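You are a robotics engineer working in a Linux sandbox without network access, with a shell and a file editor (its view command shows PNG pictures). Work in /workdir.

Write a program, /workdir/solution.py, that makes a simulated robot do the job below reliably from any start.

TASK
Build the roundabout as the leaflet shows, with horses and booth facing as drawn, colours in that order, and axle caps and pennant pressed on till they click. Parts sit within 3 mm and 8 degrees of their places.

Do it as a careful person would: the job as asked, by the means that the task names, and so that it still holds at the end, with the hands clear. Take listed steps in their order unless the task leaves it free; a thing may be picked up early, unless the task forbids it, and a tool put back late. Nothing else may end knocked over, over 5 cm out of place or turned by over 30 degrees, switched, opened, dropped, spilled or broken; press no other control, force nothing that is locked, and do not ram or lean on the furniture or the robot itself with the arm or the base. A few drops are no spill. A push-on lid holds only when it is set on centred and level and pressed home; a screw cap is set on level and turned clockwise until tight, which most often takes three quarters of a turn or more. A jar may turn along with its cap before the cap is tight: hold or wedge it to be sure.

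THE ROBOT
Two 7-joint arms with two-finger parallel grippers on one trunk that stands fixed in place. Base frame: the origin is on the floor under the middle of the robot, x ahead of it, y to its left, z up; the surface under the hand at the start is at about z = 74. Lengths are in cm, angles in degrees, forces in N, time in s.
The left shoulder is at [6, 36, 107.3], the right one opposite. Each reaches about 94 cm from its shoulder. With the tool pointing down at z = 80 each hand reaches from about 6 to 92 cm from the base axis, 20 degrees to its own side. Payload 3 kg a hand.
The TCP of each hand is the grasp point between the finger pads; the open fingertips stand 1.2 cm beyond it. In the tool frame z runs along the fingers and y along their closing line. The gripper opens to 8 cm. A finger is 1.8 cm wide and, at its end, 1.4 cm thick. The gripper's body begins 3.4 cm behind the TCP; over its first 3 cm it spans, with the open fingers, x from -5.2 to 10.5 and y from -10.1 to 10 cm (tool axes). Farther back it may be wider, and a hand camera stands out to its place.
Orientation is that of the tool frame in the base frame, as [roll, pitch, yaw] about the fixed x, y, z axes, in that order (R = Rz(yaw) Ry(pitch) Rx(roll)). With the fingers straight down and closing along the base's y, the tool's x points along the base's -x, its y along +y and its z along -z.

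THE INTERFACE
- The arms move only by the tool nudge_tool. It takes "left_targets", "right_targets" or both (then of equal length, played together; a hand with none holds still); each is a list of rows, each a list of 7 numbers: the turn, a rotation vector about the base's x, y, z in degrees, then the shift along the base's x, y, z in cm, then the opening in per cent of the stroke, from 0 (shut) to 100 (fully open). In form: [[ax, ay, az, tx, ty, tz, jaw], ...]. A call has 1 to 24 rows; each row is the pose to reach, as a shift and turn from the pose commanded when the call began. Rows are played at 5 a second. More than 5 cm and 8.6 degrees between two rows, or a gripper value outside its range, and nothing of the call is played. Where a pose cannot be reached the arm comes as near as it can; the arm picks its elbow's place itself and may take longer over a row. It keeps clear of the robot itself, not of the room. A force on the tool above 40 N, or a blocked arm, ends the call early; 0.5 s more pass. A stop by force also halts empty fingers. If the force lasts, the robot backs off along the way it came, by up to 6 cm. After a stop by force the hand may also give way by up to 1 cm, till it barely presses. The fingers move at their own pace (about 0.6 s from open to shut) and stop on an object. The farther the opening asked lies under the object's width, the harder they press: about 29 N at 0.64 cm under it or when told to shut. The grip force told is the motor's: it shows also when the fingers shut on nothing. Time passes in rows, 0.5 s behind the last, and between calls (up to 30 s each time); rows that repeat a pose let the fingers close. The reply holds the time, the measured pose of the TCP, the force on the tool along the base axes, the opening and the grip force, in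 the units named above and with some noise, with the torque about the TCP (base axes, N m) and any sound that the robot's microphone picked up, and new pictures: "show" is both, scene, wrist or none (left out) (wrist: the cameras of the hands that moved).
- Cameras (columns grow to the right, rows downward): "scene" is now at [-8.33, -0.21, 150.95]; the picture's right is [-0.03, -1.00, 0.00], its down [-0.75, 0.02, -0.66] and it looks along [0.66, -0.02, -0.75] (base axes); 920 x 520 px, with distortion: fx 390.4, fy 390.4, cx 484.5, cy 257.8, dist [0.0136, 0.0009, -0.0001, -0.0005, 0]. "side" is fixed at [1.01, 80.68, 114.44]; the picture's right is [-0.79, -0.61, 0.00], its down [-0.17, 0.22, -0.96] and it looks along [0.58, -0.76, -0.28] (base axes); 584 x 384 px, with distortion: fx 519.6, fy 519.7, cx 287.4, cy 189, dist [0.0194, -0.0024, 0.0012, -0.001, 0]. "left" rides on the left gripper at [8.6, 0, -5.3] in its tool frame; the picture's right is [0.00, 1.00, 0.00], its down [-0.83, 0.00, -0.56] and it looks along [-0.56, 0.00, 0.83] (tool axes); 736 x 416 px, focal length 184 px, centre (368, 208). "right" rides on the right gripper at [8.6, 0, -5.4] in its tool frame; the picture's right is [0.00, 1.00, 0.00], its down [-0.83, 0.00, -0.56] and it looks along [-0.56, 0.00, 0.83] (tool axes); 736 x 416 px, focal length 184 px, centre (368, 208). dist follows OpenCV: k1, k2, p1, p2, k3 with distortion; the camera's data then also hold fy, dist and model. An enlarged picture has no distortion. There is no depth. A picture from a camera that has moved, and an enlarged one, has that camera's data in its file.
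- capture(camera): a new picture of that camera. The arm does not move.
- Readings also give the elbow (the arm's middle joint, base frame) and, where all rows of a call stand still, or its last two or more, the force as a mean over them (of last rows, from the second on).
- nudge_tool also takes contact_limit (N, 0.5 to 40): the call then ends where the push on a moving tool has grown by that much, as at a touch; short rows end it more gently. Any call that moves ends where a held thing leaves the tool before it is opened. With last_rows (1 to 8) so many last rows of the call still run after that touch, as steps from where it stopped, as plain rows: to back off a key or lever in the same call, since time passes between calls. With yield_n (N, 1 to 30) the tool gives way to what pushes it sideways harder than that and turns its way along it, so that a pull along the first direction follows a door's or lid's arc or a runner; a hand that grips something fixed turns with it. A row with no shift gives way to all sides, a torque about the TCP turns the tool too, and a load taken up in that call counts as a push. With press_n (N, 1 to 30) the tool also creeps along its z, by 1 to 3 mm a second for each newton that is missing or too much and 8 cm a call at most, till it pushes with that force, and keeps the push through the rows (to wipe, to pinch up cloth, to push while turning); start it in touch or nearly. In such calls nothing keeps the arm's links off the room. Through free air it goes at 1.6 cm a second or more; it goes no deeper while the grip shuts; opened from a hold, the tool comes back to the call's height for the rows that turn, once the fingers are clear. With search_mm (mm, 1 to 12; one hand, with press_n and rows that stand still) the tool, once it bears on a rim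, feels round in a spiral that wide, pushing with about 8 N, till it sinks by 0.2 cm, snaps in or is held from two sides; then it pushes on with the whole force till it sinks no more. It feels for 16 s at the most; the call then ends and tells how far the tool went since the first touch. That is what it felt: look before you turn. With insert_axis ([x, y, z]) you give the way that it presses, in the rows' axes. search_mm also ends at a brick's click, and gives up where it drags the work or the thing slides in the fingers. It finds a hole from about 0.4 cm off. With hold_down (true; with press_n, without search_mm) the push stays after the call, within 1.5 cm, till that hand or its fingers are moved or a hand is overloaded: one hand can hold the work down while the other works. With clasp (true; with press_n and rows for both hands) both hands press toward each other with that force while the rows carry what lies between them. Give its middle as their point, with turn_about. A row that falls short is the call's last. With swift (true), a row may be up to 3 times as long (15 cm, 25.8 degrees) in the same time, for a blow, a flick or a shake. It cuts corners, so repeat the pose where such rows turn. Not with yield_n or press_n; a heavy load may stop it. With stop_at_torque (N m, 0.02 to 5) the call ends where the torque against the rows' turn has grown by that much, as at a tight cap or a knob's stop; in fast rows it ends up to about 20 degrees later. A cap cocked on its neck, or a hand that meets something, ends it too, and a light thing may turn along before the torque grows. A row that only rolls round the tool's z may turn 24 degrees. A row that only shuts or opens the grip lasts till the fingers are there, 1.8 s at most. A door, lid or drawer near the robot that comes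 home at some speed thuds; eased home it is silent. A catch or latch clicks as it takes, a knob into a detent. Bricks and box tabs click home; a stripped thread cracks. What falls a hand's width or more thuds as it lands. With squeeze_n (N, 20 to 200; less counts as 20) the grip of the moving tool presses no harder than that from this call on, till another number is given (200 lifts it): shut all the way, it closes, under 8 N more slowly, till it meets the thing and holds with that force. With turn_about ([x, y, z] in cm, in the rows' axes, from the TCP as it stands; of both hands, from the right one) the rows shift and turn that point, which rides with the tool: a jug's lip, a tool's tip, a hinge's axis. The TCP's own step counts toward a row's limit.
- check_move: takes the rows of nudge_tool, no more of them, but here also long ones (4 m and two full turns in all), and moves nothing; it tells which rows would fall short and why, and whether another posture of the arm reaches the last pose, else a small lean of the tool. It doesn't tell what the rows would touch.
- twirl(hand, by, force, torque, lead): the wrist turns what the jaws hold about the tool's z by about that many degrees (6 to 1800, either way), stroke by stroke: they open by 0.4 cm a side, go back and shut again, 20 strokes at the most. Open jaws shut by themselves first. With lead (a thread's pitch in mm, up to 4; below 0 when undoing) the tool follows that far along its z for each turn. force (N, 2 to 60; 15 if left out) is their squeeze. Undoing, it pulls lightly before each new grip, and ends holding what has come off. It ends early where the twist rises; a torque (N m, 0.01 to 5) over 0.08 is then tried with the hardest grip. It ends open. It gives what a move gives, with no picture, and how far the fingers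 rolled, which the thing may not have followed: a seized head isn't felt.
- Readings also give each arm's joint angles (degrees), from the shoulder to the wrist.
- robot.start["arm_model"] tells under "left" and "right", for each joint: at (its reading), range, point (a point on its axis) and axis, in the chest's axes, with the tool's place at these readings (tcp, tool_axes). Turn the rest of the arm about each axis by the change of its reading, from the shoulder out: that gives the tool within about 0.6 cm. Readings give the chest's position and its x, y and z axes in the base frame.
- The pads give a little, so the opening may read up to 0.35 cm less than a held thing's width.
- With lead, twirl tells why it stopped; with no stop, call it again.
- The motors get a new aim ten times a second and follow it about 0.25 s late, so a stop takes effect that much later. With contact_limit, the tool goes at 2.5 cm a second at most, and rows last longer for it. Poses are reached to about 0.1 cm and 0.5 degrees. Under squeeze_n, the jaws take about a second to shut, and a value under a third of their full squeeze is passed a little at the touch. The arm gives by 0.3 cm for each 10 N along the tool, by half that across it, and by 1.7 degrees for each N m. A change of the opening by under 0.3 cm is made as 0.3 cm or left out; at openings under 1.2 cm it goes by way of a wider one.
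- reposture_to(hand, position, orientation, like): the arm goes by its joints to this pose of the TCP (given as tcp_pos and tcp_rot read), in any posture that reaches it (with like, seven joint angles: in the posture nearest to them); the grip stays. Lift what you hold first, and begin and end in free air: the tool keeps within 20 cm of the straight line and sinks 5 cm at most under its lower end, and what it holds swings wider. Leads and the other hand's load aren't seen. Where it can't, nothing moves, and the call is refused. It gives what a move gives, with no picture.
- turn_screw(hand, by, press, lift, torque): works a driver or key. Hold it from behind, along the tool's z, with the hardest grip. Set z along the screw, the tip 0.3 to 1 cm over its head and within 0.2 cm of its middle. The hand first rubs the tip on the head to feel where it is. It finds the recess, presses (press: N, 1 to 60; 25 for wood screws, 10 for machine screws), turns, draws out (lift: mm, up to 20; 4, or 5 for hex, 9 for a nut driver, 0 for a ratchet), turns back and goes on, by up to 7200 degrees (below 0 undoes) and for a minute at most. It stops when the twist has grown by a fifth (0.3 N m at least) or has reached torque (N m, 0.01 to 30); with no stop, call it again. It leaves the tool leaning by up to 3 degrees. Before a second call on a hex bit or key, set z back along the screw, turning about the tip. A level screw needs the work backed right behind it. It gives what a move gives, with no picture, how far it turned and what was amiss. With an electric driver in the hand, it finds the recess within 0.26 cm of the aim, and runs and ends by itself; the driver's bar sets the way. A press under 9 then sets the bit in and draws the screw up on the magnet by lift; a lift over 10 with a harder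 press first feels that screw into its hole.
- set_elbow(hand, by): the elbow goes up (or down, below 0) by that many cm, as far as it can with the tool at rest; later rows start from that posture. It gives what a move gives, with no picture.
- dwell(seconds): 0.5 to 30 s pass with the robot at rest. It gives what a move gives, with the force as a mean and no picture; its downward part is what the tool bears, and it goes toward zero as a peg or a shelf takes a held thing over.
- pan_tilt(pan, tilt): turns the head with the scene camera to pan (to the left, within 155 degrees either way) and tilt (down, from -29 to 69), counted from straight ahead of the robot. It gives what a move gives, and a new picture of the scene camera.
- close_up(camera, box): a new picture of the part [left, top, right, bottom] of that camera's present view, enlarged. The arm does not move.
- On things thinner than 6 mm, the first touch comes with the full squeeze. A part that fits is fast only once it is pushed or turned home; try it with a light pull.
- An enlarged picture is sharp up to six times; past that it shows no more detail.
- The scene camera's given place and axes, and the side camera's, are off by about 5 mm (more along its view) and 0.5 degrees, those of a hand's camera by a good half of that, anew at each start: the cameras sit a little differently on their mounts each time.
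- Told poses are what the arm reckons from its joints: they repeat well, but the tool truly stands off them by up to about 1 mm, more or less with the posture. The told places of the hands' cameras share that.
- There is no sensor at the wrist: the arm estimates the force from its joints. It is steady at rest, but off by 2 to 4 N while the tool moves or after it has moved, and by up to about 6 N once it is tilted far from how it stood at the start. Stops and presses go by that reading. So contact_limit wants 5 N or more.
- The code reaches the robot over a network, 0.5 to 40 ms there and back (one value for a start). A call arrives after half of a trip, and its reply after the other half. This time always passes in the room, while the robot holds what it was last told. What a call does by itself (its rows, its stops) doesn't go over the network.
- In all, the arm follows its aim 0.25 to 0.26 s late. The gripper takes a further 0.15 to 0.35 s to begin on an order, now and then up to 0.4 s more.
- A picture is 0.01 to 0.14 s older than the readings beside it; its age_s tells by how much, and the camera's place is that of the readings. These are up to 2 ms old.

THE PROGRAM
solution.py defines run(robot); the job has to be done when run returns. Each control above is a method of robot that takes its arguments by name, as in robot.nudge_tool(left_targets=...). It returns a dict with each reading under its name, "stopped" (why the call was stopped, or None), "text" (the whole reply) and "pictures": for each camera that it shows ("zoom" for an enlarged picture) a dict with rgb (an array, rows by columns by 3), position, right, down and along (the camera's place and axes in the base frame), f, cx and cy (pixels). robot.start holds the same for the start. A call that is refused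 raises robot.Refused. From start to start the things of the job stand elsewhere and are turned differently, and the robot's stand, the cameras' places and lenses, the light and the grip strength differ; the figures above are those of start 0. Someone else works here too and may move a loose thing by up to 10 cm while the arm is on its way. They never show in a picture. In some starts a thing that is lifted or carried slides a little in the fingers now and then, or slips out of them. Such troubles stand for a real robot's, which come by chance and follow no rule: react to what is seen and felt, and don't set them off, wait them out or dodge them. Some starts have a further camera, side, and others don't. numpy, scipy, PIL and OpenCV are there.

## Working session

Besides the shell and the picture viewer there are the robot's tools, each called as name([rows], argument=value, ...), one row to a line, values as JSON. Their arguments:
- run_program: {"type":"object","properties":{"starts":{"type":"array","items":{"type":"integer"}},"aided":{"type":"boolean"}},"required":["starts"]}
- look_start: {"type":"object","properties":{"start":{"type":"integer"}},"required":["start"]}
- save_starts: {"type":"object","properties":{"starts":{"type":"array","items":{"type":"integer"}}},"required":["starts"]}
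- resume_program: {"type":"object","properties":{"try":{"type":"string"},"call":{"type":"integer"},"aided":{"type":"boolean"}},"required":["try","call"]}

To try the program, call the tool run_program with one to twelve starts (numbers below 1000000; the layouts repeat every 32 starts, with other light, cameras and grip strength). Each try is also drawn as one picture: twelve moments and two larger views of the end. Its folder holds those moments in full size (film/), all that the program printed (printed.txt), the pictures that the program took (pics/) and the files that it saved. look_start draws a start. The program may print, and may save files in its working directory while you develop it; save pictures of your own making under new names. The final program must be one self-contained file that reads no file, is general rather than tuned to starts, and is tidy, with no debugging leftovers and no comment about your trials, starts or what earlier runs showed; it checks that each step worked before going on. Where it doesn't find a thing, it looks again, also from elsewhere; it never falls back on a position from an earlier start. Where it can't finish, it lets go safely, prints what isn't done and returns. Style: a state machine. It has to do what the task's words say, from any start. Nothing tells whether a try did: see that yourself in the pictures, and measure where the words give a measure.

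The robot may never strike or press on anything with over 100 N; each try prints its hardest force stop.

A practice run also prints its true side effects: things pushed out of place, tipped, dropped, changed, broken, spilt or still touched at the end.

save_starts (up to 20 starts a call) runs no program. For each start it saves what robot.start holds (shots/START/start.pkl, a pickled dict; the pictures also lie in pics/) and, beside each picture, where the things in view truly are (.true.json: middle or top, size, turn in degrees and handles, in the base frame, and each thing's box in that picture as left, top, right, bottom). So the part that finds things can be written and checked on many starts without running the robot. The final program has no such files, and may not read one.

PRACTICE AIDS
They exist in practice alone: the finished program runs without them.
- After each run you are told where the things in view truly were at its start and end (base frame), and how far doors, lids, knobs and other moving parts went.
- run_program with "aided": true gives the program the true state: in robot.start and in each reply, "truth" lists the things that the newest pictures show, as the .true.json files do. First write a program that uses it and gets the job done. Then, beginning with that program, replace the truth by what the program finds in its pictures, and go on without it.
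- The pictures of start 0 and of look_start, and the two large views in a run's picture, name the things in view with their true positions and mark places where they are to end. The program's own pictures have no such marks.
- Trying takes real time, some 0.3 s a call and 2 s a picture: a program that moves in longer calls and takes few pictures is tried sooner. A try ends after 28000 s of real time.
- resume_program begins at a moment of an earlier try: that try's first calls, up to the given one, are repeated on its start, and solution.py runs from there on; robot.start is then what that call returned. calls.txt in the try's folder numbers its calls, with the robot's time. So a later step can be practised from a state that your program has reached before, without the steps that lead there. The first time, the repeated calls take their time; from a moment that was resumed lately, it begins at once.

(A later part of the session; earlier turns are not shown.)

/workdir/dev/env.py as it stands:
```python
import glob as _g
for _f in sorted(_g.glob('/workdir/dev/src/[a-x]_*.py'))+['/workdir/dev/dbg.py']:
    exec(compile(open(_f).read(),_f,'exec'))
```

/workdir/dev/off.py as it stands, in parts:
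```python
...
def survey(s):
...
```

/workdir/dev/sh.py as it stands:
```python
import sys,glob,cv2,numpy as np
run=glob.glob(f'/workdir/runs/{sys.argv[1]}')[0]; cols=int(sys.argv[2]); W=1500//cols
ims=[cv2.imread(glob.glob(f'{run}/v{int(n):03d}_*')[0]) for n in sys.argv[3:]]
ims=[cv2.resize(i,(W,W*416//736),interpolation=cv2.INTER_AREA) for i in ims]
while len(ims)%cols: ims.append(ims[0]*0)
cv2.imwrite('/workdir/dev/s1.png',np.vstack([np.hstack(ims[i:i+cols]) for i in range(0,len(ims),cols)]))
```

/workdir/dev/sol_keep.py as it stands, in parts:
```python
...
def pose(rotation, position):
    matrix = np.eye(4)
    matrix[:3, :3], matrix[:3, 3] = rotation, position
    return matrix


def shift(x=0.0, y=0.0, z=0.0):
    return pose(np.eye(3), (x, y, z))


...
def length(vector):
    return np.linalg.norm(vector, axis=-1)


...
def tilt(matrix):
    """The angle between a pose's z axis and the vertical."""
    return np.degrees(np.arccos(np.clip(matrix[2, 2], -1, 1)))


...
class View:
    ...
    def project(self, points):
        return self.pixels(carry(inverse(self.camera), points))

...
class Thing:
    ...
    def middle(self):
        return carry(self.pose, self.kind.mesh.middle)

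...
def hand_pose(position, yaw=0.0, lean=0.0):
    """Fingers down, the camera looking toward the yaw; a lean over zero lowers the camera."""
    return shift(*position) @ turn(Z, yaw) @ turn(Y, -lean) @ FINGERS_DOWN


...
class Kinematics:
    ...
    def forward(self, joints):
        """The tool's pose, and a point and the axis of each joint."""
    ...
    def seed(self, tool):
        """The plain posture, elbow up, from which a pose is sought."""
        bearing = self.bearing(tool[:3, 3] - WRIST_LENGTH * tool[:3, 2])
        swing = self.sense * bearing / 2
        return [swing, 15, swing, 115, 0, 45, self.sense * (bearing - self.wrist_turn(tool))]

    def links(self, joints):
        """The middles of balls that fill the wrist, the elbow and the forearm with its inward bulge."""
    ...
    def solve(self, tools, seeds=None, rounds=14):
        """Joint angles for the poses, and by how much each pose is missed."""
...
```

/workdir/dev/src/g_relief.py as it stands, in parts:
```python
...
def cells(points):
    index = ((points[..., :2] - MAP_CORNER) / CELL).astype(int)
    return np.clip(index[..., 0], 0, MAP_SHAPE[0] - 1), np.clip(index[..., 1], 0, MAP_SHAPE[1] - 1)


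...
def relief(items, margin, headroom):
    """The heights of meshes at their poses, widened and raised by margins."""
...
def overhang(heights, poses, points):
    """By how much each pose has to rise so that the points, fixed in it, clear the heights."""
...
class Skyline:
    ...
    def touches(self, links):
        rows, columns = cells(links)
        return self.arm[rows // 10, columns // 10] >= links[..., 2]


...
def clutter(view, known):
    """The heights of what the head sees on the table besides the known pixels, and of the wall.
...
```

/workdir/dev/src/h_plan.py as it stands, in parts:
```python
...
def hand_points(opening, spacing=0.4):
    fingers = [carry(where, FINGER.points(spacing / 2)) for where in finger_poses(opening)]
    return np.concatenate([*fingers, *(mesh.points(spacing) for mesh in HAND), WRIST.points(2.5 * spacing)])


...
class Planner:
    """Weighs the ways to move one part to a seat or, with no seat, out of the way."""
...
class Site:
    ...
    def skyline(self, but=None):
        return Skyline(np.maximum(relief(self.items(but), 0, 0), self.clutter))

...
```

```bash
cd /workdir/dev && python - <<'E'
from off import *
site=survey(28)
for t in site.loose: print(t.kind.name,t.middle.round(1),round(tilt(t.pose)),round(t.score,2))
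print(site.base[:3,3])
E
python sh.py 030_start28 2 1 39 40 40; tail -20 ../runs/030_start28/log.txt | cut -c1-200
```

```text
thrust collar [58.3 21.4 74.4] 0 0.92
axle cap [ 36.6 -11.7  74.5] 0 0.9
deck [69.7 26.7 75. ] 0 0.9
large gear [48.  27.2 75.2] 0 0.89
crank wheel [43.5  3.3 75.5] 0 0.85
canopy [ 87.4 -33.6  75.3] 0 0.85
pay booth [ 51.3 -16.5  76.1] 0 0.84
idler gear [ 60.3 -15.2  74.5] 0 0.84
yellow horse [75.9 12.  75.9] 0 0.83
axle cap [ 92.3 -18.9  74.5] 0 0.83
teal horse [53.5  5.3 75.9] 0 0.83
red horse [ 80.1 -13.   75.9] 0 0.82
yellow horse [ 65.3 -26.6  75.9] 0 0.82
teal horse [66.6 -6.6 75.9] 0 0.81
red horse [78.4 -7.1 75.9] 0 0.81
purple drum [75.   7.  75.1] 0 0.8
red drum [ 73.2 -11.7  75.1] 0 0.77
pennant [ 60.9 -23.1  74.5] 89 0.66
[64.716  8.04  76.   ]
[207] approach->GRASP axle cap right seat c-0.2 w1.3 pick [ 36.39 -11.77  75.57] y75 l-20 place [64.71  2.48 79.49] y-60 l-20 (1.0s)
[211] grasp->CARRY open 1.2 F [0.8 0.5 3.6] off  (0.0s)
   #35 refit axle cap 0.87 moved [ 0.   -0.    0.   -0.02  0.07  0.01] at [ 36.38 -11.77  76.03] yaw 0.0 tilt 0.4 
   #36 refit axle cap 0.89 moved [-0.   -0.    0.01  0.02  0.01 -0.  ] at [64.69  2.53 79.3 ] yaw -134.9 tilt 0.1 
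   #37 seat [ 0.08  0.05 -0.05 -0.03 -0.01 -0.2 ] 0.94
[221] lower->PRESS open 1.2 F [ 1.6 -0.1  3.8] off [-0.   -0.03  0.19] (0.0s)
   call 222:  {'heard': 'snap'} [([64.65, 2.65, 79.53], [-4.3, -2.5, 15.7])]
[222] press->RELEASE open 1.2 F [-4.3 -2.5 15.7] off [-0.03  0.01  0.07] (0.0s)
   #38 relocate axle cap 0.81 moved [-0.   -0.06  0.    0.    0.   -0.61] at [64.72  2.5  77.87] yaw -135.4 tilt 0.0 
[226] choose->SEARCH  (14.9s)
   #39 detect 0/0 []
[235] search->CHOOSE  (0.8s)
[235] choose->SEARCH  (14.6s)
   #40 detect 0/0 []
[239] search->CHOOSE  (1.8s)
   #41 relocate axle cap 0.90 moved [-0.23 -0.09 -0.    0.    0.   -1.14] at [ 92.1 -19.   74. ] yaw -1.2 tilt 0.0 
[245] choose->CHOOSE  (14.9s)
[245] choose->RETREAT  (13.4s)
[247] retreat->DONE  (0.1s)
elbow-wall 14.39 cpu 125.604593058
```

View /workdir/dev/s1.png

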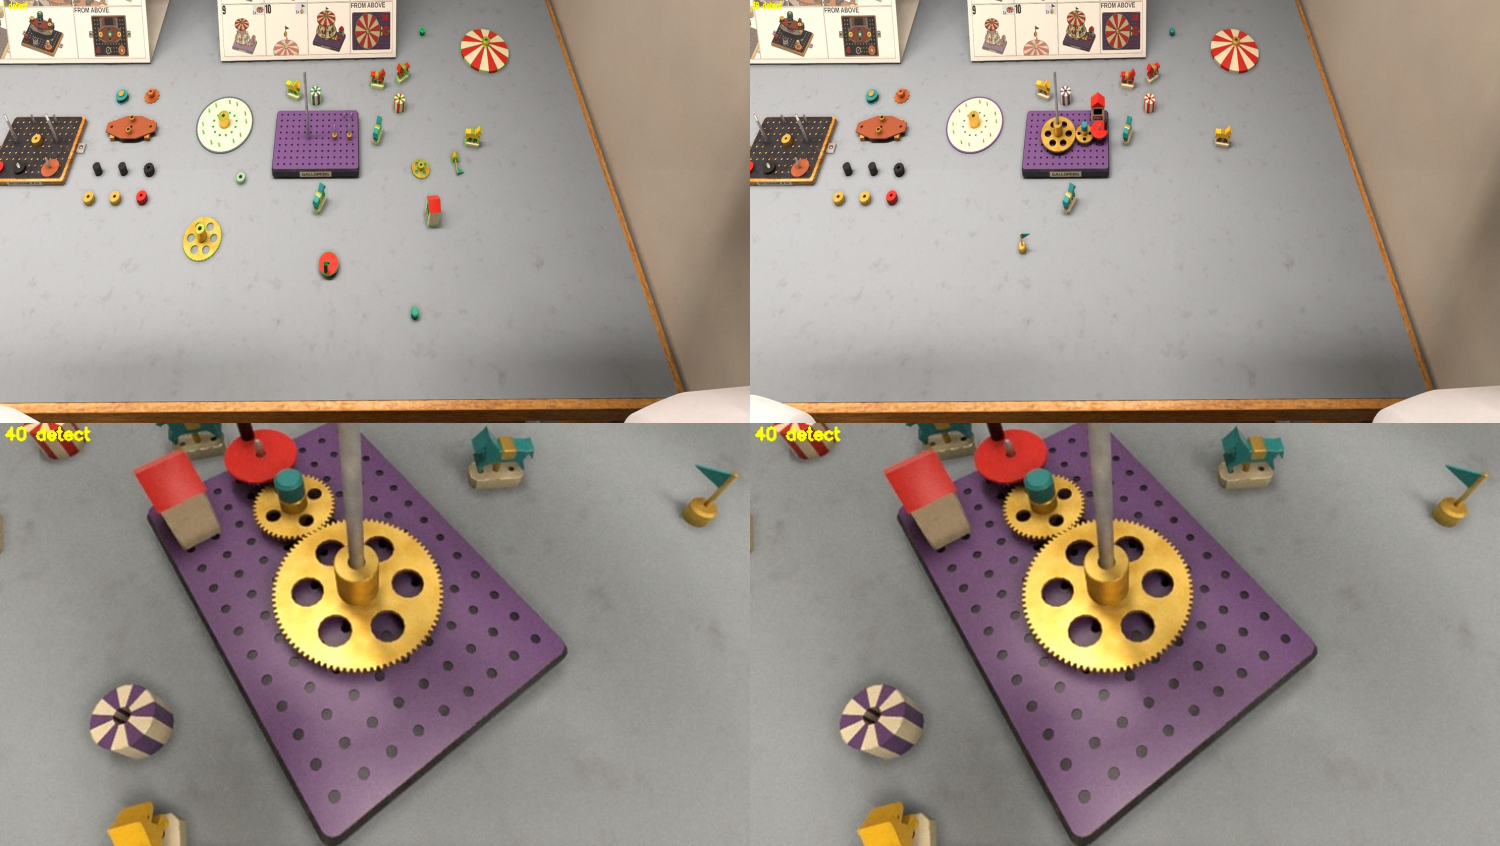

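```bash
cd /workdir/dev && python t46.py 28 92 -19 | cut -c1-200 | head -50; cat src/f_arm.py src/g_relief.py
```

```text
axle cap [ 92.335 -18.908  74.55 ] -0.07657115589503558 [64.716  8.04  76.   ] [('axle cap', array([ 92.3, -18.9])), ('red horse', array([ 80.1, -13. ]))]
1.3 right (-150, -38) room -5@6 over -0.09 link 3.1@0 mast 27.3@12 [   5.   86.   15.   38.    6.   22. -214.]
1.3 right (-150, -46) room -14@6 over -0.08 link 2.1@0 mast 27.1@12 [   0.   85.   24.   46.    7.   10. -223.]
1.3 right (-135, -46) room -37@6 over -0.08 link 2.1@0 mast 30.9@12 [  -0.   89.   27.   35.   18.   26. -246.]


# ---------------------------------------------------------------------------------------------
# Arms
# ---------------------------------------------------------------------------------------------

STROKE = 8.0
FINGERS_DOWN = turn(Y, 180)


def hand_pose(position, yaw=0.0, lean=0.0):
    """Fingers down, the camera looking toward the yaw; a lean over zero lowers the camera."""
    return shift(*position) @ turn(Z, yaw) @ turn(Y, -lean) @ FINGERS_DOWN


def hand_yaw(tool):
    return heading(tool[:3, 1]) - 90.0


class Kinematics:
    """The arm's joints as robot.start tells them; works on many postures at once."""

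    def __init__(self, start, side):
        model = start["arm_model"][side]
        chest = pose(np.array(start["chest axes"]).T, start["chest position"])
        self.points = carry(chest, model["point"])
        self.axes = unit(np.array(model["axis"]) @ chest[:3, :3].T)
        self.tool = chest @ pose(np.array(model["tool_axes"]).T, model["tcp"])
        self.told, self.limits = np.array(model["at"]), np.array(model["range"])
        self.shoulder = self.points[0]
        self.sense = np.sign(self.axes[0, 2])

    def forward(self, joints):
        """The tool's pose, and a point and the axis of each joint."""
        frame = np.tile(np.eye(4), (len(joints), 1, 1))
        points, axes = [], []
        for point, axis, angle in zip(self.points, self.axes, np.radians(joints - self.told).T):
            points.append(frame[:, :3, :3] @ point + frame[:, :3, 3])
            axes.append(frame[:, :3, :3] @ axis)
            step = np.tile(np.eye(4), (len(joints), 1, 1))
            step[:, :3, :3] = Rotation.from_rotvec(angle[:, None] * axis).as_matrix()
            step[:, :3, 3] = point - step[:, :3, :3] @ point
            frame = frame @ step
        return frame @ self.tool, np.stack(points, 1), np.stack(axes, 1)

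    def bearing(self, position):
        return heading((np.asarray(position) - self.shoulder).T)

    def wrist_turn(self, tool):
        """The hand's yaw, counted on the branch that the last joint's range allows."""
        middle = self.bearing(tool[:3, 3]) - self.sense * self.limits[6].mean()
        return middle + wrapped(hand_yaw(tool) - middle)

    def seed(self, tool):
        """The plain posture, elbow up, from which a pose is sought."""
        bearing = self.bearing(tool[:3, 3] - WRIST_LENGTH * tool[:3, 2])
        swing = self.sense * bearing / 2
        return [swing, 15, swing, 115, 0, 45, self.sense * (bearing - self.wrist_turn(tool))]

    def links(self, joints):
        """The middles of balls that fill the wrist, the elbow and the forearm with its inward bulge."""
        _, points, axes = self.forward(joints)
        elbow, wrist, hand = points[:, 3], points[:, 5], points[:, 6]
        back = axes[:, 4] * np.sign(((elbow - wrist) * axes[:, 4]).sum(1, keepdims=True))
        return np.stack([hand, (hand + wrist) / 2, elbow - 4.5 * axes[:, 3], elbow + 4.5 * axes[:, 3],
                         *(wrist + along * back for along in range(0, 36, 5)),
                         *(wrist + along * back + 6.5 * self.sense * axes[:, 5] for along in (0, 6, 12))], 1)

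    def solve(self, tools, seeds=None, rounds=14):
        """Joint angles for the poses, and by how much each pose is missed."""
        tools = np.array(tools)
        joints = np.array([self.seed(tool) for tool in tools] if seeds is None else seeds, float)
        for _ in range(rounds):
            reached, points, axes = self.forward(joints)
            spin = Rotation.from_matrix(tools[:, :3, :3] @ reached[:, :3, :3].transpose(0, 2, 1))
            miss = np.concatenate([tools[:, :3, 3] - reached[:, :3, 3], 20 * spin.as_rotvec()], 1)
            slopes = np.concatenate([np.cross(axes, reached[:, None, :3, 3] - points), 20 * axes], 2)
            gram = slopes.transpose(0, 2, 1) @ slopes + 2.0 * np.eye(6)
            step = np.degrees(slopes @ np.linalg.solve(gram, miss[..., None]))[..., 0]
            joints += step / np.maximum(1, np.abs(step).max(1, keepdims=True) / 20)
        return joints, length(miss)


WRIST_LENGTH, STRAIGHT_ELBOW = 20.7, 27.0


class Slipped(Exception):
    """What a hand held has left its fingers."""


class Arm:
    """One arm with its gripper and its hand camera."""

    def __init__(self, robot, side):
        self.robot, self.side = robot, side
        self.kinematics = Kinematics(robot.start, side)
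        self.jaw, self.clicked = STROKE, False
        self.offset = np.eye(4)     # from the base frame as this arm reckons it to the common one
        self.park = hand_pose((40, 33 * np.sign(self.kinematics.shoulder[1]), 122))
        self.read(robot.start)
        self.aim = self.tool        # the pose that the motors were last given
        self.free_moves = 0         # since a stop last left that pose in doubt
        self.mount = inverse(self.tool) @ told_camera(robot.start["pictures"][side])
        self.table_hue = None

    def read(self, reply):
        side = self.side
        spin = Rotation.from_euler("xyz", reply[f"{side}_tcp_rot"], degrees=True)
        self.tool = self.offset @ pose(spin.as_matrix(), reply[f"{side}_tcp_pos"])
        self.joints = np.array(reply[f"{side}_joint angles"])
        self.opening = reply[f"{side}_opening"]
        self.force = np.array(reply[f"{side}_force"])
        self.stopped = reply["stopped"]
        self.clicked |= any(word in (reply.get("heard") or "") for word in ("snap", "click"))
        if self.stopped:
            self.aim, self.free_moves = self.tool, 0
            if "left the tool" in self.stopped:
                raise Slipped

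    def rows(self, tools):
        return {f"{self.side}_targets": [[*map(float, np.roll(difference(self.aim, tool), 3)), 100 * self.jaw / STROKE]
                                         for tool in tools]}

    def reaches(self, tool):
        """Whether the robot finds that the arm can go straight to a pose."""
        return "every row is in reach" in self.robot.check_move(**self.rows([tool]))["text"]

    def swing(self, tool, joints):
        """Goes by the joints to a pose in a given posture; tells whether it got there."""
        angles = Rotation.from_matrix(tool[:3, :3]).as_euler("xyz", degrees=True)
        try:
            self.read(self.robot.reposture_to(hand=self.side, position=(inverse(self.offset) @ tool)[:3, 3].tolist(),
                                              orientation=angles.tolist(), like=joints.tolist()))
        except self.robot.Refused:
            return False
        arrived = not self.stopped and distance(tool, self.tool) < 0.3
        self.aim = tool if arrived else self.tool
        return arrived

    def grip(self, jaw):
        self.move(self.aim, jaw=jaw, rest=4)

    @property
    def fingers(self):
        return [(FINGER, self.tool @ where) for where in finger_poses(self.opening)]

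    def move(self, tool, jaw=None, stride=4.5, rest=1, **options):
        """Goes straight to a pose and rests there for some rows; tells whether it got there."""
        self.jaw = self.jaw if jaw is None else float(np.clip(jaw, 0, STROKE))
        step = difference(self.aim, tool)
        count = int(np.ceil(max(length(step[:3]) / stride, length(step[3:]) / 8.0, 1e-3)))
        way = [nudged(self.aim, step * index / count) for index in range(1, count + 1)] + [tool] * rest
        while way:
            batch, way = way[:24], way[24:]
            self.read(self.robot.nudge_tool(**self.rows(batch), **options))
            if self.stopped or "press_n" in options or distance(batch[-1], self.tool) > 0.4:
                self.aim, self.free_moves = self.tool, 0
                return False
            self.aim = batch[-1]
        self.free_moves += 1
        self.aim = nudged(tool, difference(tool, self.tool) / min(self.free_moves, 4))
        return True

    def look(self, points=None, margin=0.0):
        """A picture of the hand camera, enlarged so that it just shows the points."""
        if points is None:
            picture = self.robot.capture(camera=self.side)["pictures"][self.side]
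        else:
            whole = View(self.robot.start["pictures"][self.side], self.tool @ self.mount)
            box = zoom_box(whole, points, margin)
            picture = self.robot.close_up(camera=self.side, box=box)["pictures"]["zoom"]
        return View(picture, self.tool @ self.mount, self.table_hue, self.tool)


def zoom_box(view, points, margin):
    """The part of a view, of the view's own shape, that holds the points and a margin (cm)."""
    local = carry(inverse(view.camera), np.reshape(points, (-1, 3)))
    pixels, border = view.pixels(local), margin * view.focal / np.maximum(local[:, 2:], 1)
    low, high = (np.clip(edge, 0, view.size) for edge in ((pixels - border).min(0), (pixels + border).max(0)))
    half = view.size / 2 * np.clip(((high - low) / view.size).max(), 1 / 6, 1)
    middle = np.clip((low + high) / 2, half, view.size - half)
    return [int(round(edge)) for edge in (*(middle - half), *(middle + half))]


# ---------------------------------------------------------------------------------------------
# What stands in the hands' way: maps of heights over the table's plan
# ---------------------------------------------------------------------------------------------

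CELL, MAP_CORNER, MAP_SHAPE = 0.1, np.array([10.0, -80.0]), np.array([1100, 1500])
WALL_HEIGHT, LEAFLET_HEIGHT = 300.0, 28.0
LINK_RADIUS = 6.5


def cells(points):
    index = ((points[..., :2] - MAP_CORNER) / CELL).astype(int)
    return np.clip(index[..., 0], 0, MAP_SHAPE[0] - 1), np.clip(index[..., 1], 0, MAP_SHAPE[1] - 1)


def disc(radius):
    return cv2.getStructuringElement(cv2.MORPH_ELLIPSE, (2 * round(radius) + 1,) * 2)


def relief(items, margin, headroom):
    """The heights of meshes at their poses, widened and raised by margins."""
    heights = np.zeros(MAP_SHAPE, np.float32)
    for mesh, where in items:
        points = carry(where, mesh.points(0.12))
        np.maximum.at(heights, cells(points), points[:, 2].astype(np.float32))
    return cv2.dilate(heights, disc(margin / CELL)) + np.float32(headroom)


def overhang(heights, poses, points):
    """By how much each pose has to rise so that the points, fixed in it, clear the heights."""
    points, rises = points.astype(np.float32), [np.zeros(0)]
    poses = np.array(poses, np.float32).reshape(-1, 4, 4)
    for first in range(0, len(poses), 200):
        some = poses[first:first + 200]
        placed = points @ some[:, :3, :3].transpose(0, 2, 1) + some[:, None, :3, 3]
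        rises.append((heights[cells(placed)] - placed[..., 2]).max(1))
    return np.concatenate(rises)


class Skyline:
    """Heights, widened so that a travelling hand and its arm keep well clear of them."""

    def __init__(self, heights):
        things = np.where(heights < WALL_HEIGHT, np.maximum(heights, TABLE_HEIGHT), TABLE_HEIGHT)
        self.hand = np.maximum(cv2.dilate(things, disc(1.5 / CELL)) + 1, heights)
        coarse = heights.reshape(MAP_SHAPE[0] // 10, 10, -1, 10).max((1, 3))
        ball = LINK_RADIUS ** 2 - np.add.outer(*[(10 * CELL * np.arange(-7, 8)) ** 2] * 2)
        self.arm = grey_dilation(coarse, footprint=ball > 0, structure=np.sqrt(np.abs(ball)))

    def touches(self, links):
        rows, columns = cells(links)
        return self.arm[rows // 10, columns // 10] >= links[..., 2]


def largest(mask):
    """The largest connected part of a mask, without its thin ends."""
    mask = cv2.morphologyEx(mask.astype(np.uint8), cv2.MORPH_OPEN, disc(2))
    count, labels, stats, _ = cv2.connectedComponentsWithStats(mask, connectivity=4)
    return labels == 1 + stats[1:, cv2.CC_STAT_AREA].argmax() if count > 1 else mask > 0


def bare_table(view):
    """The pixels that show nothing but the table: a stretch of its hue with no edge across it, and
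    what adjoins that in about the same brightness. A leaflet can have its hue, but is brighter."""
    light = view.shades[..., 1]
    plain = cv2.blur(length(view.hues - np.float32(view.table_hue)), (3, 3)) < 0.11
    slope = np.hypot(*np.gradient(cv2.GaussianBlur(light, (0, 0), 1.2)))
    even = largest(plain & (slope < max(0.014, 3.5 * np.median(slope))))
    small = [cv2.resize(image, None, fx=0.1, fy=0.1, interpolation=cv2.INTER_AREA)
             for image in (light * even, even.astype(np.float32))]
    total, count = (cv2.GaussianBlur(image, (0, 0), 4.0) for image in small)
    excess = light - cv2.resize(total / (count + 1e-6), tuple(view.size))
    return largest(plain & (excess > -0.4) & (even | (excess < 0.12)))


def clutter(view, known):
    """The heights of what the head sees on the table besides the known pixels, and of the wall.

    Each such thing is taken to rise from its near edge as a leaflet does, and to keep under the
    line of sight to its far edge."""
    step = 4 * CELL
    xs, ys = (corner + step * (np.arange(count // 4) + 0.5) for corner, count in zip(MAP_CORNER, MAP_SHAPE))
    pixels = view.project(np.stack(np.broadcast_arrays(xs[:, None], ys, TABLE_HEIGHT), -1))
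    seen = view.shows(pixels, 4)
    bare = (sample((bare_table(view) | known).astype(np.float32), pixels) > 0.5) & seen
    bare = cv2.morphologyEx(bare.astype(np.uint8), cv2.MORPH_CLOSE, np.ones((2, 2))) > 0
    near = np.maximum.accumulate(np.where(bare, xs[:, None], -np.inf))
    far = np.minimum.accumulate(np.where(bare, xs[:, None], np.inf)[::-1])[::-1]
    heights = np.minimum(1.5 + 1.8 * (xs[:, None] - near), 1.5 + 1.2 * (far - xs[:, None]))
    heights = np.where(bare, 0, np.where(np.isinf(near), -TABLE_HEIGHT, np.minimum(heights, LEAFLET_HEIGHT)))
    heights = cv2.morphologyEx(heights.astype(np.float32), cv2.MORPH_CLOSE, np.ones((1, 11)))
    table = np.flatnonzero(bare.sum(0) * step > 8)
    heights[:, :table[0] + 2], heights[:, table[-1]:] = WALL_HEIGHT, heights[:, table[-1], None]
    return TABLE_HEIGHT + cv2.resize(heights, tuple(MAP_SHAPE[::-1]), interpolation=cv2.INTER_NEAREST)
```

```bash
cd /workdir/dev && cat > t51.py <<'E'
from off import *
site=survey(28); t=min(site.loose,key=lambda t:length(t.middle[:2]-(92,-19))); t.pose[:2,3]=(92.1,-19)
P=Planner(site,t,None); h=np.maximum(P.tight,relief([t.item],.12,.06))
arm=site.arms[1]; K=arm.kinematics; print(K.limits)
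for x in range(82,102,2): print(x,[int(site.clutter[cells(np.array([x,y,0.]))]-74) for y in np.arange(-20,-8,1.)])
leans=list(range(-60,40,6))
for name,yaws in(('a',range(-200,-125,5)),('b',range(-10,70,5))):
  print('    ',*[f'{l:>11d}' for l in leans if (l<-15 if name=='a' else l>10)])
  for yaw in yaws:
    row=[]
    for lean in leans:
      if not (lean<-15 if name=='a' else lean>10): continue
      tl=np.array([shift(*t.pose[:3,3])@hand_pose((0,0,.6),yaw,lean)@shift(-np.clip(.016*lean,i-.875,.875-i),0,i-1.2) for i in (.28,.4)])
      ov=overhang(h,tl,hand_points(2.0)); k=ov.argmin()
      j,m=K.solve(tl); room=np.minimum(j-K.limits[:,0],K.limits[:,1]-j); room[:,3]=np.minimum(room[:,3],j[:,3]-27)
      row.append(f'{ov[k]:4.1f}/{room[k].min():4.0f}@{room[k].argmin()}' if m[k]<.3 else f'{ov[k]:4.1f}/  -   ')
    print(f'{yaw:4d}',*row)
v=site.view; p=v.project(np.array([[92.,-15,78]]))[0].astype(int); cv2.imwrite('s1.png',cv2.resize(v.rgb[max(p[1]-120,0):p[1]+120,p[0]-180:p[0]+180,::-1],None,fx=3,fy=3,interpolation=cv2.INTER_CUBIC))
E
python t51.py
```

```text
[[-164.  164.]
 [ -99.   99.]
 [-164.  164.]
 [   6.  174.]
 [-164.  164.]
 [ -33.  179.]
 [-209.  119.]]
82 [0, 0, 0, 0, 0, 0, 0, 0, 0, 0, 0, 0]
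84 [0, 0, 0, 0, 0, 0, 0, 0, 0, 0, 0, 0]
86 [0, 0, 0, 0, 0, 0, 0, 0, 0, 2, 2, 2]
88 [0, 0, 0, 0, 0, 0, 0, 0, 0, 5, 5, 5]
90 [0, 0, 0, 0, 0, 0, 0, 0, 0, 9, 9, 9]
92 [0, 0, 0, 0, 0, 0, 0, 0, 5, 13, 13, 13]
94 [0, 0, 0, 0, 0, 0, 0, 0, 8, 16, 16, 16]
96 [0, 0, 0, 0, 0, 0, 0, 0, 12, 20, 20, 20]
98 [0, 0, 0, 0, 0, 0, 0, 0, 15, 23, 23, 23]
100 [0, 0, 0, 0, 0, 0, 0, 0, 19, 27, 27, 27]
             -60         -54         -48         -42         -36         -30         -24         -18
-200 10.9/  10@1 11.1/  13@1 12.0/  14@1 12.5/  10@3 13.1/  -0@3 13.8/  -    14.6/  -    15.4/  -   
-195  9.2/   7@1  9.6/  12@1 10.1/  15@1 11.1/  14@3 11.7/   1@3 12.4/  -    13.1/  -    13.9/  -   
-190  7.5/   6@1  7.9/  12@1  8.6/  15@1  9.2/  16@1 10.3/   9@3 11.0/  -    11.7/  -    12.5/  -   
-185  5.9/   5@1  6.4/  12@1  6.9/  15@1  7.5/  16@1  8.3/  12@3  9.5/  -    10.3/  -    11.1/  -   
-180  4.3/   7@1  4.6/  12@1  5.5/  16@1  6.0/  17@1  6.8/  14@3  7.5/  -0@3  8.3/  -     9.0/  -   
-175  3.1/   8@1  3.5/  13@1  4.0/  16@1  4.8/  17@1  5.9/  15@3  6.6/  -0@3  7.4/  -     8.2/  -   
-170  1.8/   9@1  2.1/  13@1  2.9/  16@1  3.6/  17@1  4.5/  16@3  5.2/  -0@3  5.9/  -     6.7/  -   
-165  1.0/   9@1  0.9/  13@1  1.4/  16@1  2.4/  17@1  3.1/  15@3  3.9/  -0@3  4.6/  -     6.0/  -   
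-160  1.0/   3@6  0.3/   5@6  0.4/   8@6  1.0/  11@6  1.6/  14@6  2.5/  -0@3  3.8/  -     4.6/  -   
-155  1.0/ -15@6  0.3/ -11@6 -0.1/  -5@6 -0.1/   0@6  0.2/   5@6  1.6/  -0@3  2.3/  -     3.1/  -   
-150  1.0/ -31@6  0.3/ -24@6 -0.1/ -17@6 -0.1/ -10@6 -0.1/  -3@6  0.2/  -     0.9/  -     1.7/  -   
-145  1.0/ -45@6  0.3/ -36@6 -0.1/ -27@6 -0.1/ -19@6 -0.1/ -11@6 -0.0/  -    -0.0/  -     0.3/  -   
-140  1.0/ -56@6  0.3/ -46@6 -0.1/ -35@6 -0.1/ -26@6 -0.1/ -17@6 -0.0/  -    -0.0/  -     3.8/  -   
-135  1.0/ -63@6  0.3/ -52@6 -0.1/ -42@6 -0.1/ -32@6 -0.1/  -    -0.0/  -    -0.0/  -    11.0/  -   
-130  1.0/ -66@6  0.3/ -56@6 -0.1/ -46@6 -0.1/ -36@6 -0.1/  -    -0.0/  -     0.0/  -    11.3/  -   
              12          18          24          30          36
 -10 13.3/  -    12.5/  -    11.7/  -    11.0/  -    10.3/   9@3
  -5 11.9/  -    11.1/  -    10.3/  -     9.5/  -     8.3/  12@3
   0 10.4/  -     9.0/  -     8.3/  -     7.5/  -0@3  6.8/  14@3
   5  9.0/  -     8.2/  -     7.4/  -     6.6/  -0@3  5.9/  15@3
  10  7.6/  -     6.7/  -     5.9/  -     5.2/  -0@3  4.5/  15@3
  15  6.8/  -     6.0/  -     4.6/  -     3.9/  -0@3  3.1/  15@3
  20  5.4/  -     4.6/  -     3.8/  -     2.5/  -0@3  1.6/  15@3
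  25  4.0/  -     3.1/  -     2.3/  -     1.6/  -0@3  0.4/  13@3
  30  2.5/  -     1.7/  -     0.9/  -     0.2/  -     0.4/  11@3
  35  1.1/  -     0.3/  -    -0.0/  -    -0.0/  -     0.4/   7@3
  40 -0.1/  -    -0.0/  -    -0.0/  -    -0.0/  -     0.4/  -0@3
  45 -0.1/  -    -0.0/  -    -0.0/  -    -0.0/  -     0.7/  -   
  50 -0.1/  -    -0.0/  -    -0.0/  -     0.2/  -     1.2/  -   
  55 -0.1/  -    -0.0/  -    -0.0/  -     0.3/  -     1.4/  -   
  60 -0.1/  -    -0.0/  -    -0.0/  -     0.4/  -     1.5/  -   
  65 -0.1/  -    -0.0/  -    -0.0/  -     0.5/  -     1.5/  -   
```

View /workdir/dev/s1.png

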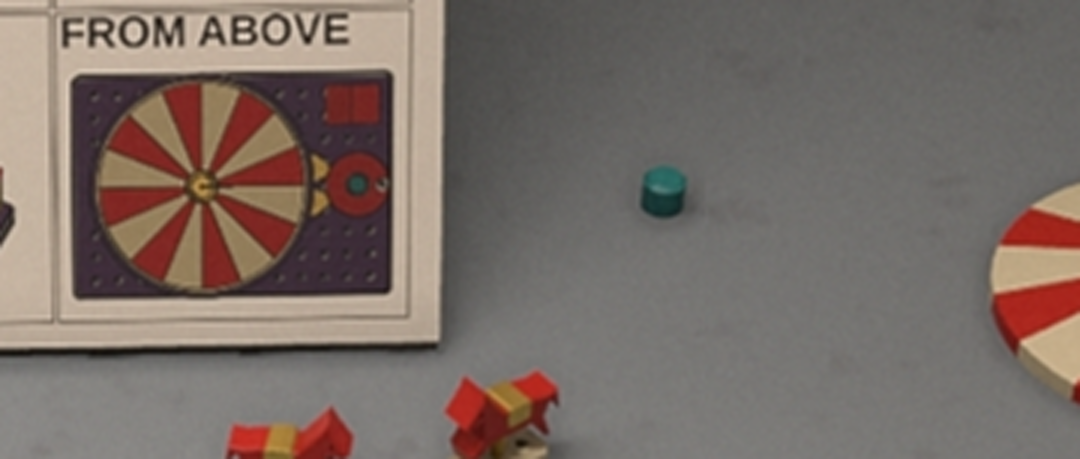

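```bash
cd /workdir/dev && cat > t52.py <<'E'
from off import *
site=survey(28); t=min(site.loose,key=lambda t:length(t.middle[:2]-(92,-19))); t.pose[:2,3]=(92.1,-19)
arm=site.arms[1]; K=arm.kinematics; P=Planner(site,t,None)
def solve(self, tools, seeds=None, rounds=14, M=8):
        tools = np.array(tools)
        joints = np.array([self.seed(tool) for tool in tools] if seeds is None else seeds, float)
        for _ in range(rounds):
            reached, points, axes = self.forward(joints)
            spin = Rotation.from_matrix(tools[:, :3, :3] @ reached[:, :3, :3].transpose(0, 2, 1))
            miss = np.concatenate([tools[:, :3, 3] - reached[:, :3, 3], 20 * spin.as_rotvec()], 1)
            slopes = np.concatenate([np.cross(axes, reached[:, None, :3, 3] - points), 20 * axes], 2)
            back = np.radians(np.clip(joints, *(self.limits + (M, -M)).T) - joints)
            stiff = 2.0 + 400.0 * (back != 0)
            gram = slopes @ slopes.transpose(0, 2, 1) + stiff[..., None] * np.eye(7)
            step = np.degrees(np.linalg.solve(gram, slopes @ miss[..., None] + (stiff * back)[..., None]))[..., 0]
            joints += step / np.maximum(1, np.abs(step).max(1, keepdims=True) / 20)
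        return joints, length(miss)
for yaw in(-150,-135):
  for lean in(-46,-38):
    i=.28; tl=np.array([shift(*t.pose[:3,3])@hand_pose((0,0,.6),yaw,lean)@shift(-np.clip(.016*lean,i-.875,.875-i),0,i-1.2)])
    for r in(14,30,80):
        j,m=solve(K,tl,rounds=r); print(yaw,lean,r,j[0].round(),m.round(2),P.skyline.touches(K.links(j)).any(),K.links(j)[0,2].round())
    print('   old',*K.solve(tl))
E
python t52.py
```

```text
-150 -46 14 [  -9.   91.   41.   46.  -34.   12. -201.] [0.] False [ 37. -39.  98.]
-150 -46 30 [  -9.   91.   41.   46.  -34.   12. -201.] [0.] False [ 37. -39.  98.]
-150 -46 80 [  -9.   91.   41.   46.  -34.   12. -201.] [0.] False [ 37. -39.  98.]
   old [[  -0.437   84.161   24.458   47.998    7.16     8.955 -223.337]] [0.]
-150 -38 14 [  -4.   89.   35.   40.  -27.   22. -201.] [0.] False [ 38. -37.  99.]
-150 -38 30 [  -4.   89.   35.   40.  -27.   22. -201.] [0.] False [ 38. -37.  99.]
-150 -38 80 [  -4.   89.   35.   40.  -27.   22. -201.] [0.] False [ 38. -37.  99.]
   old [[   4.06    84.322   15.263   41.285    6.351   20.588 -214.354]] [0.]
-135 -46 14 [ -19.   93.   57.   53.  -55.   19. -203.] [2.84] False [ 37. -42.  97.]
-135 -46 30 [ -19.   93.   57.   53.  -55.   19. -203.] [2.84] False [ 37. -42.  97.]
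-135 -46 80 [ -19.   93.   57.   53.  -55.   19. -203.] [2.84] False [ 37. -42.  97.]
   old [[  -1.409   86.995   27.468   39.233   18.443   24.315 -247.507]] [0.]
-135 -38 14 [ -16.   93.   57.   48.  -56.   28. -203.] [2.4] False [ 37. -40.  98.]
-135 -38 30 [ -16.   93.   57.   48.  -56.   28. -203.] [2.4] False [ 37. -40.  98.]
-135 -38 80 [ -16.   93.   57.   48.  -56.   28. -203.] [2.4] False [ 37. -40.  98.]
   old [[   3.065   91.283   21.031   26.64    10.495   34.955 -234.751]] [0.253]
```

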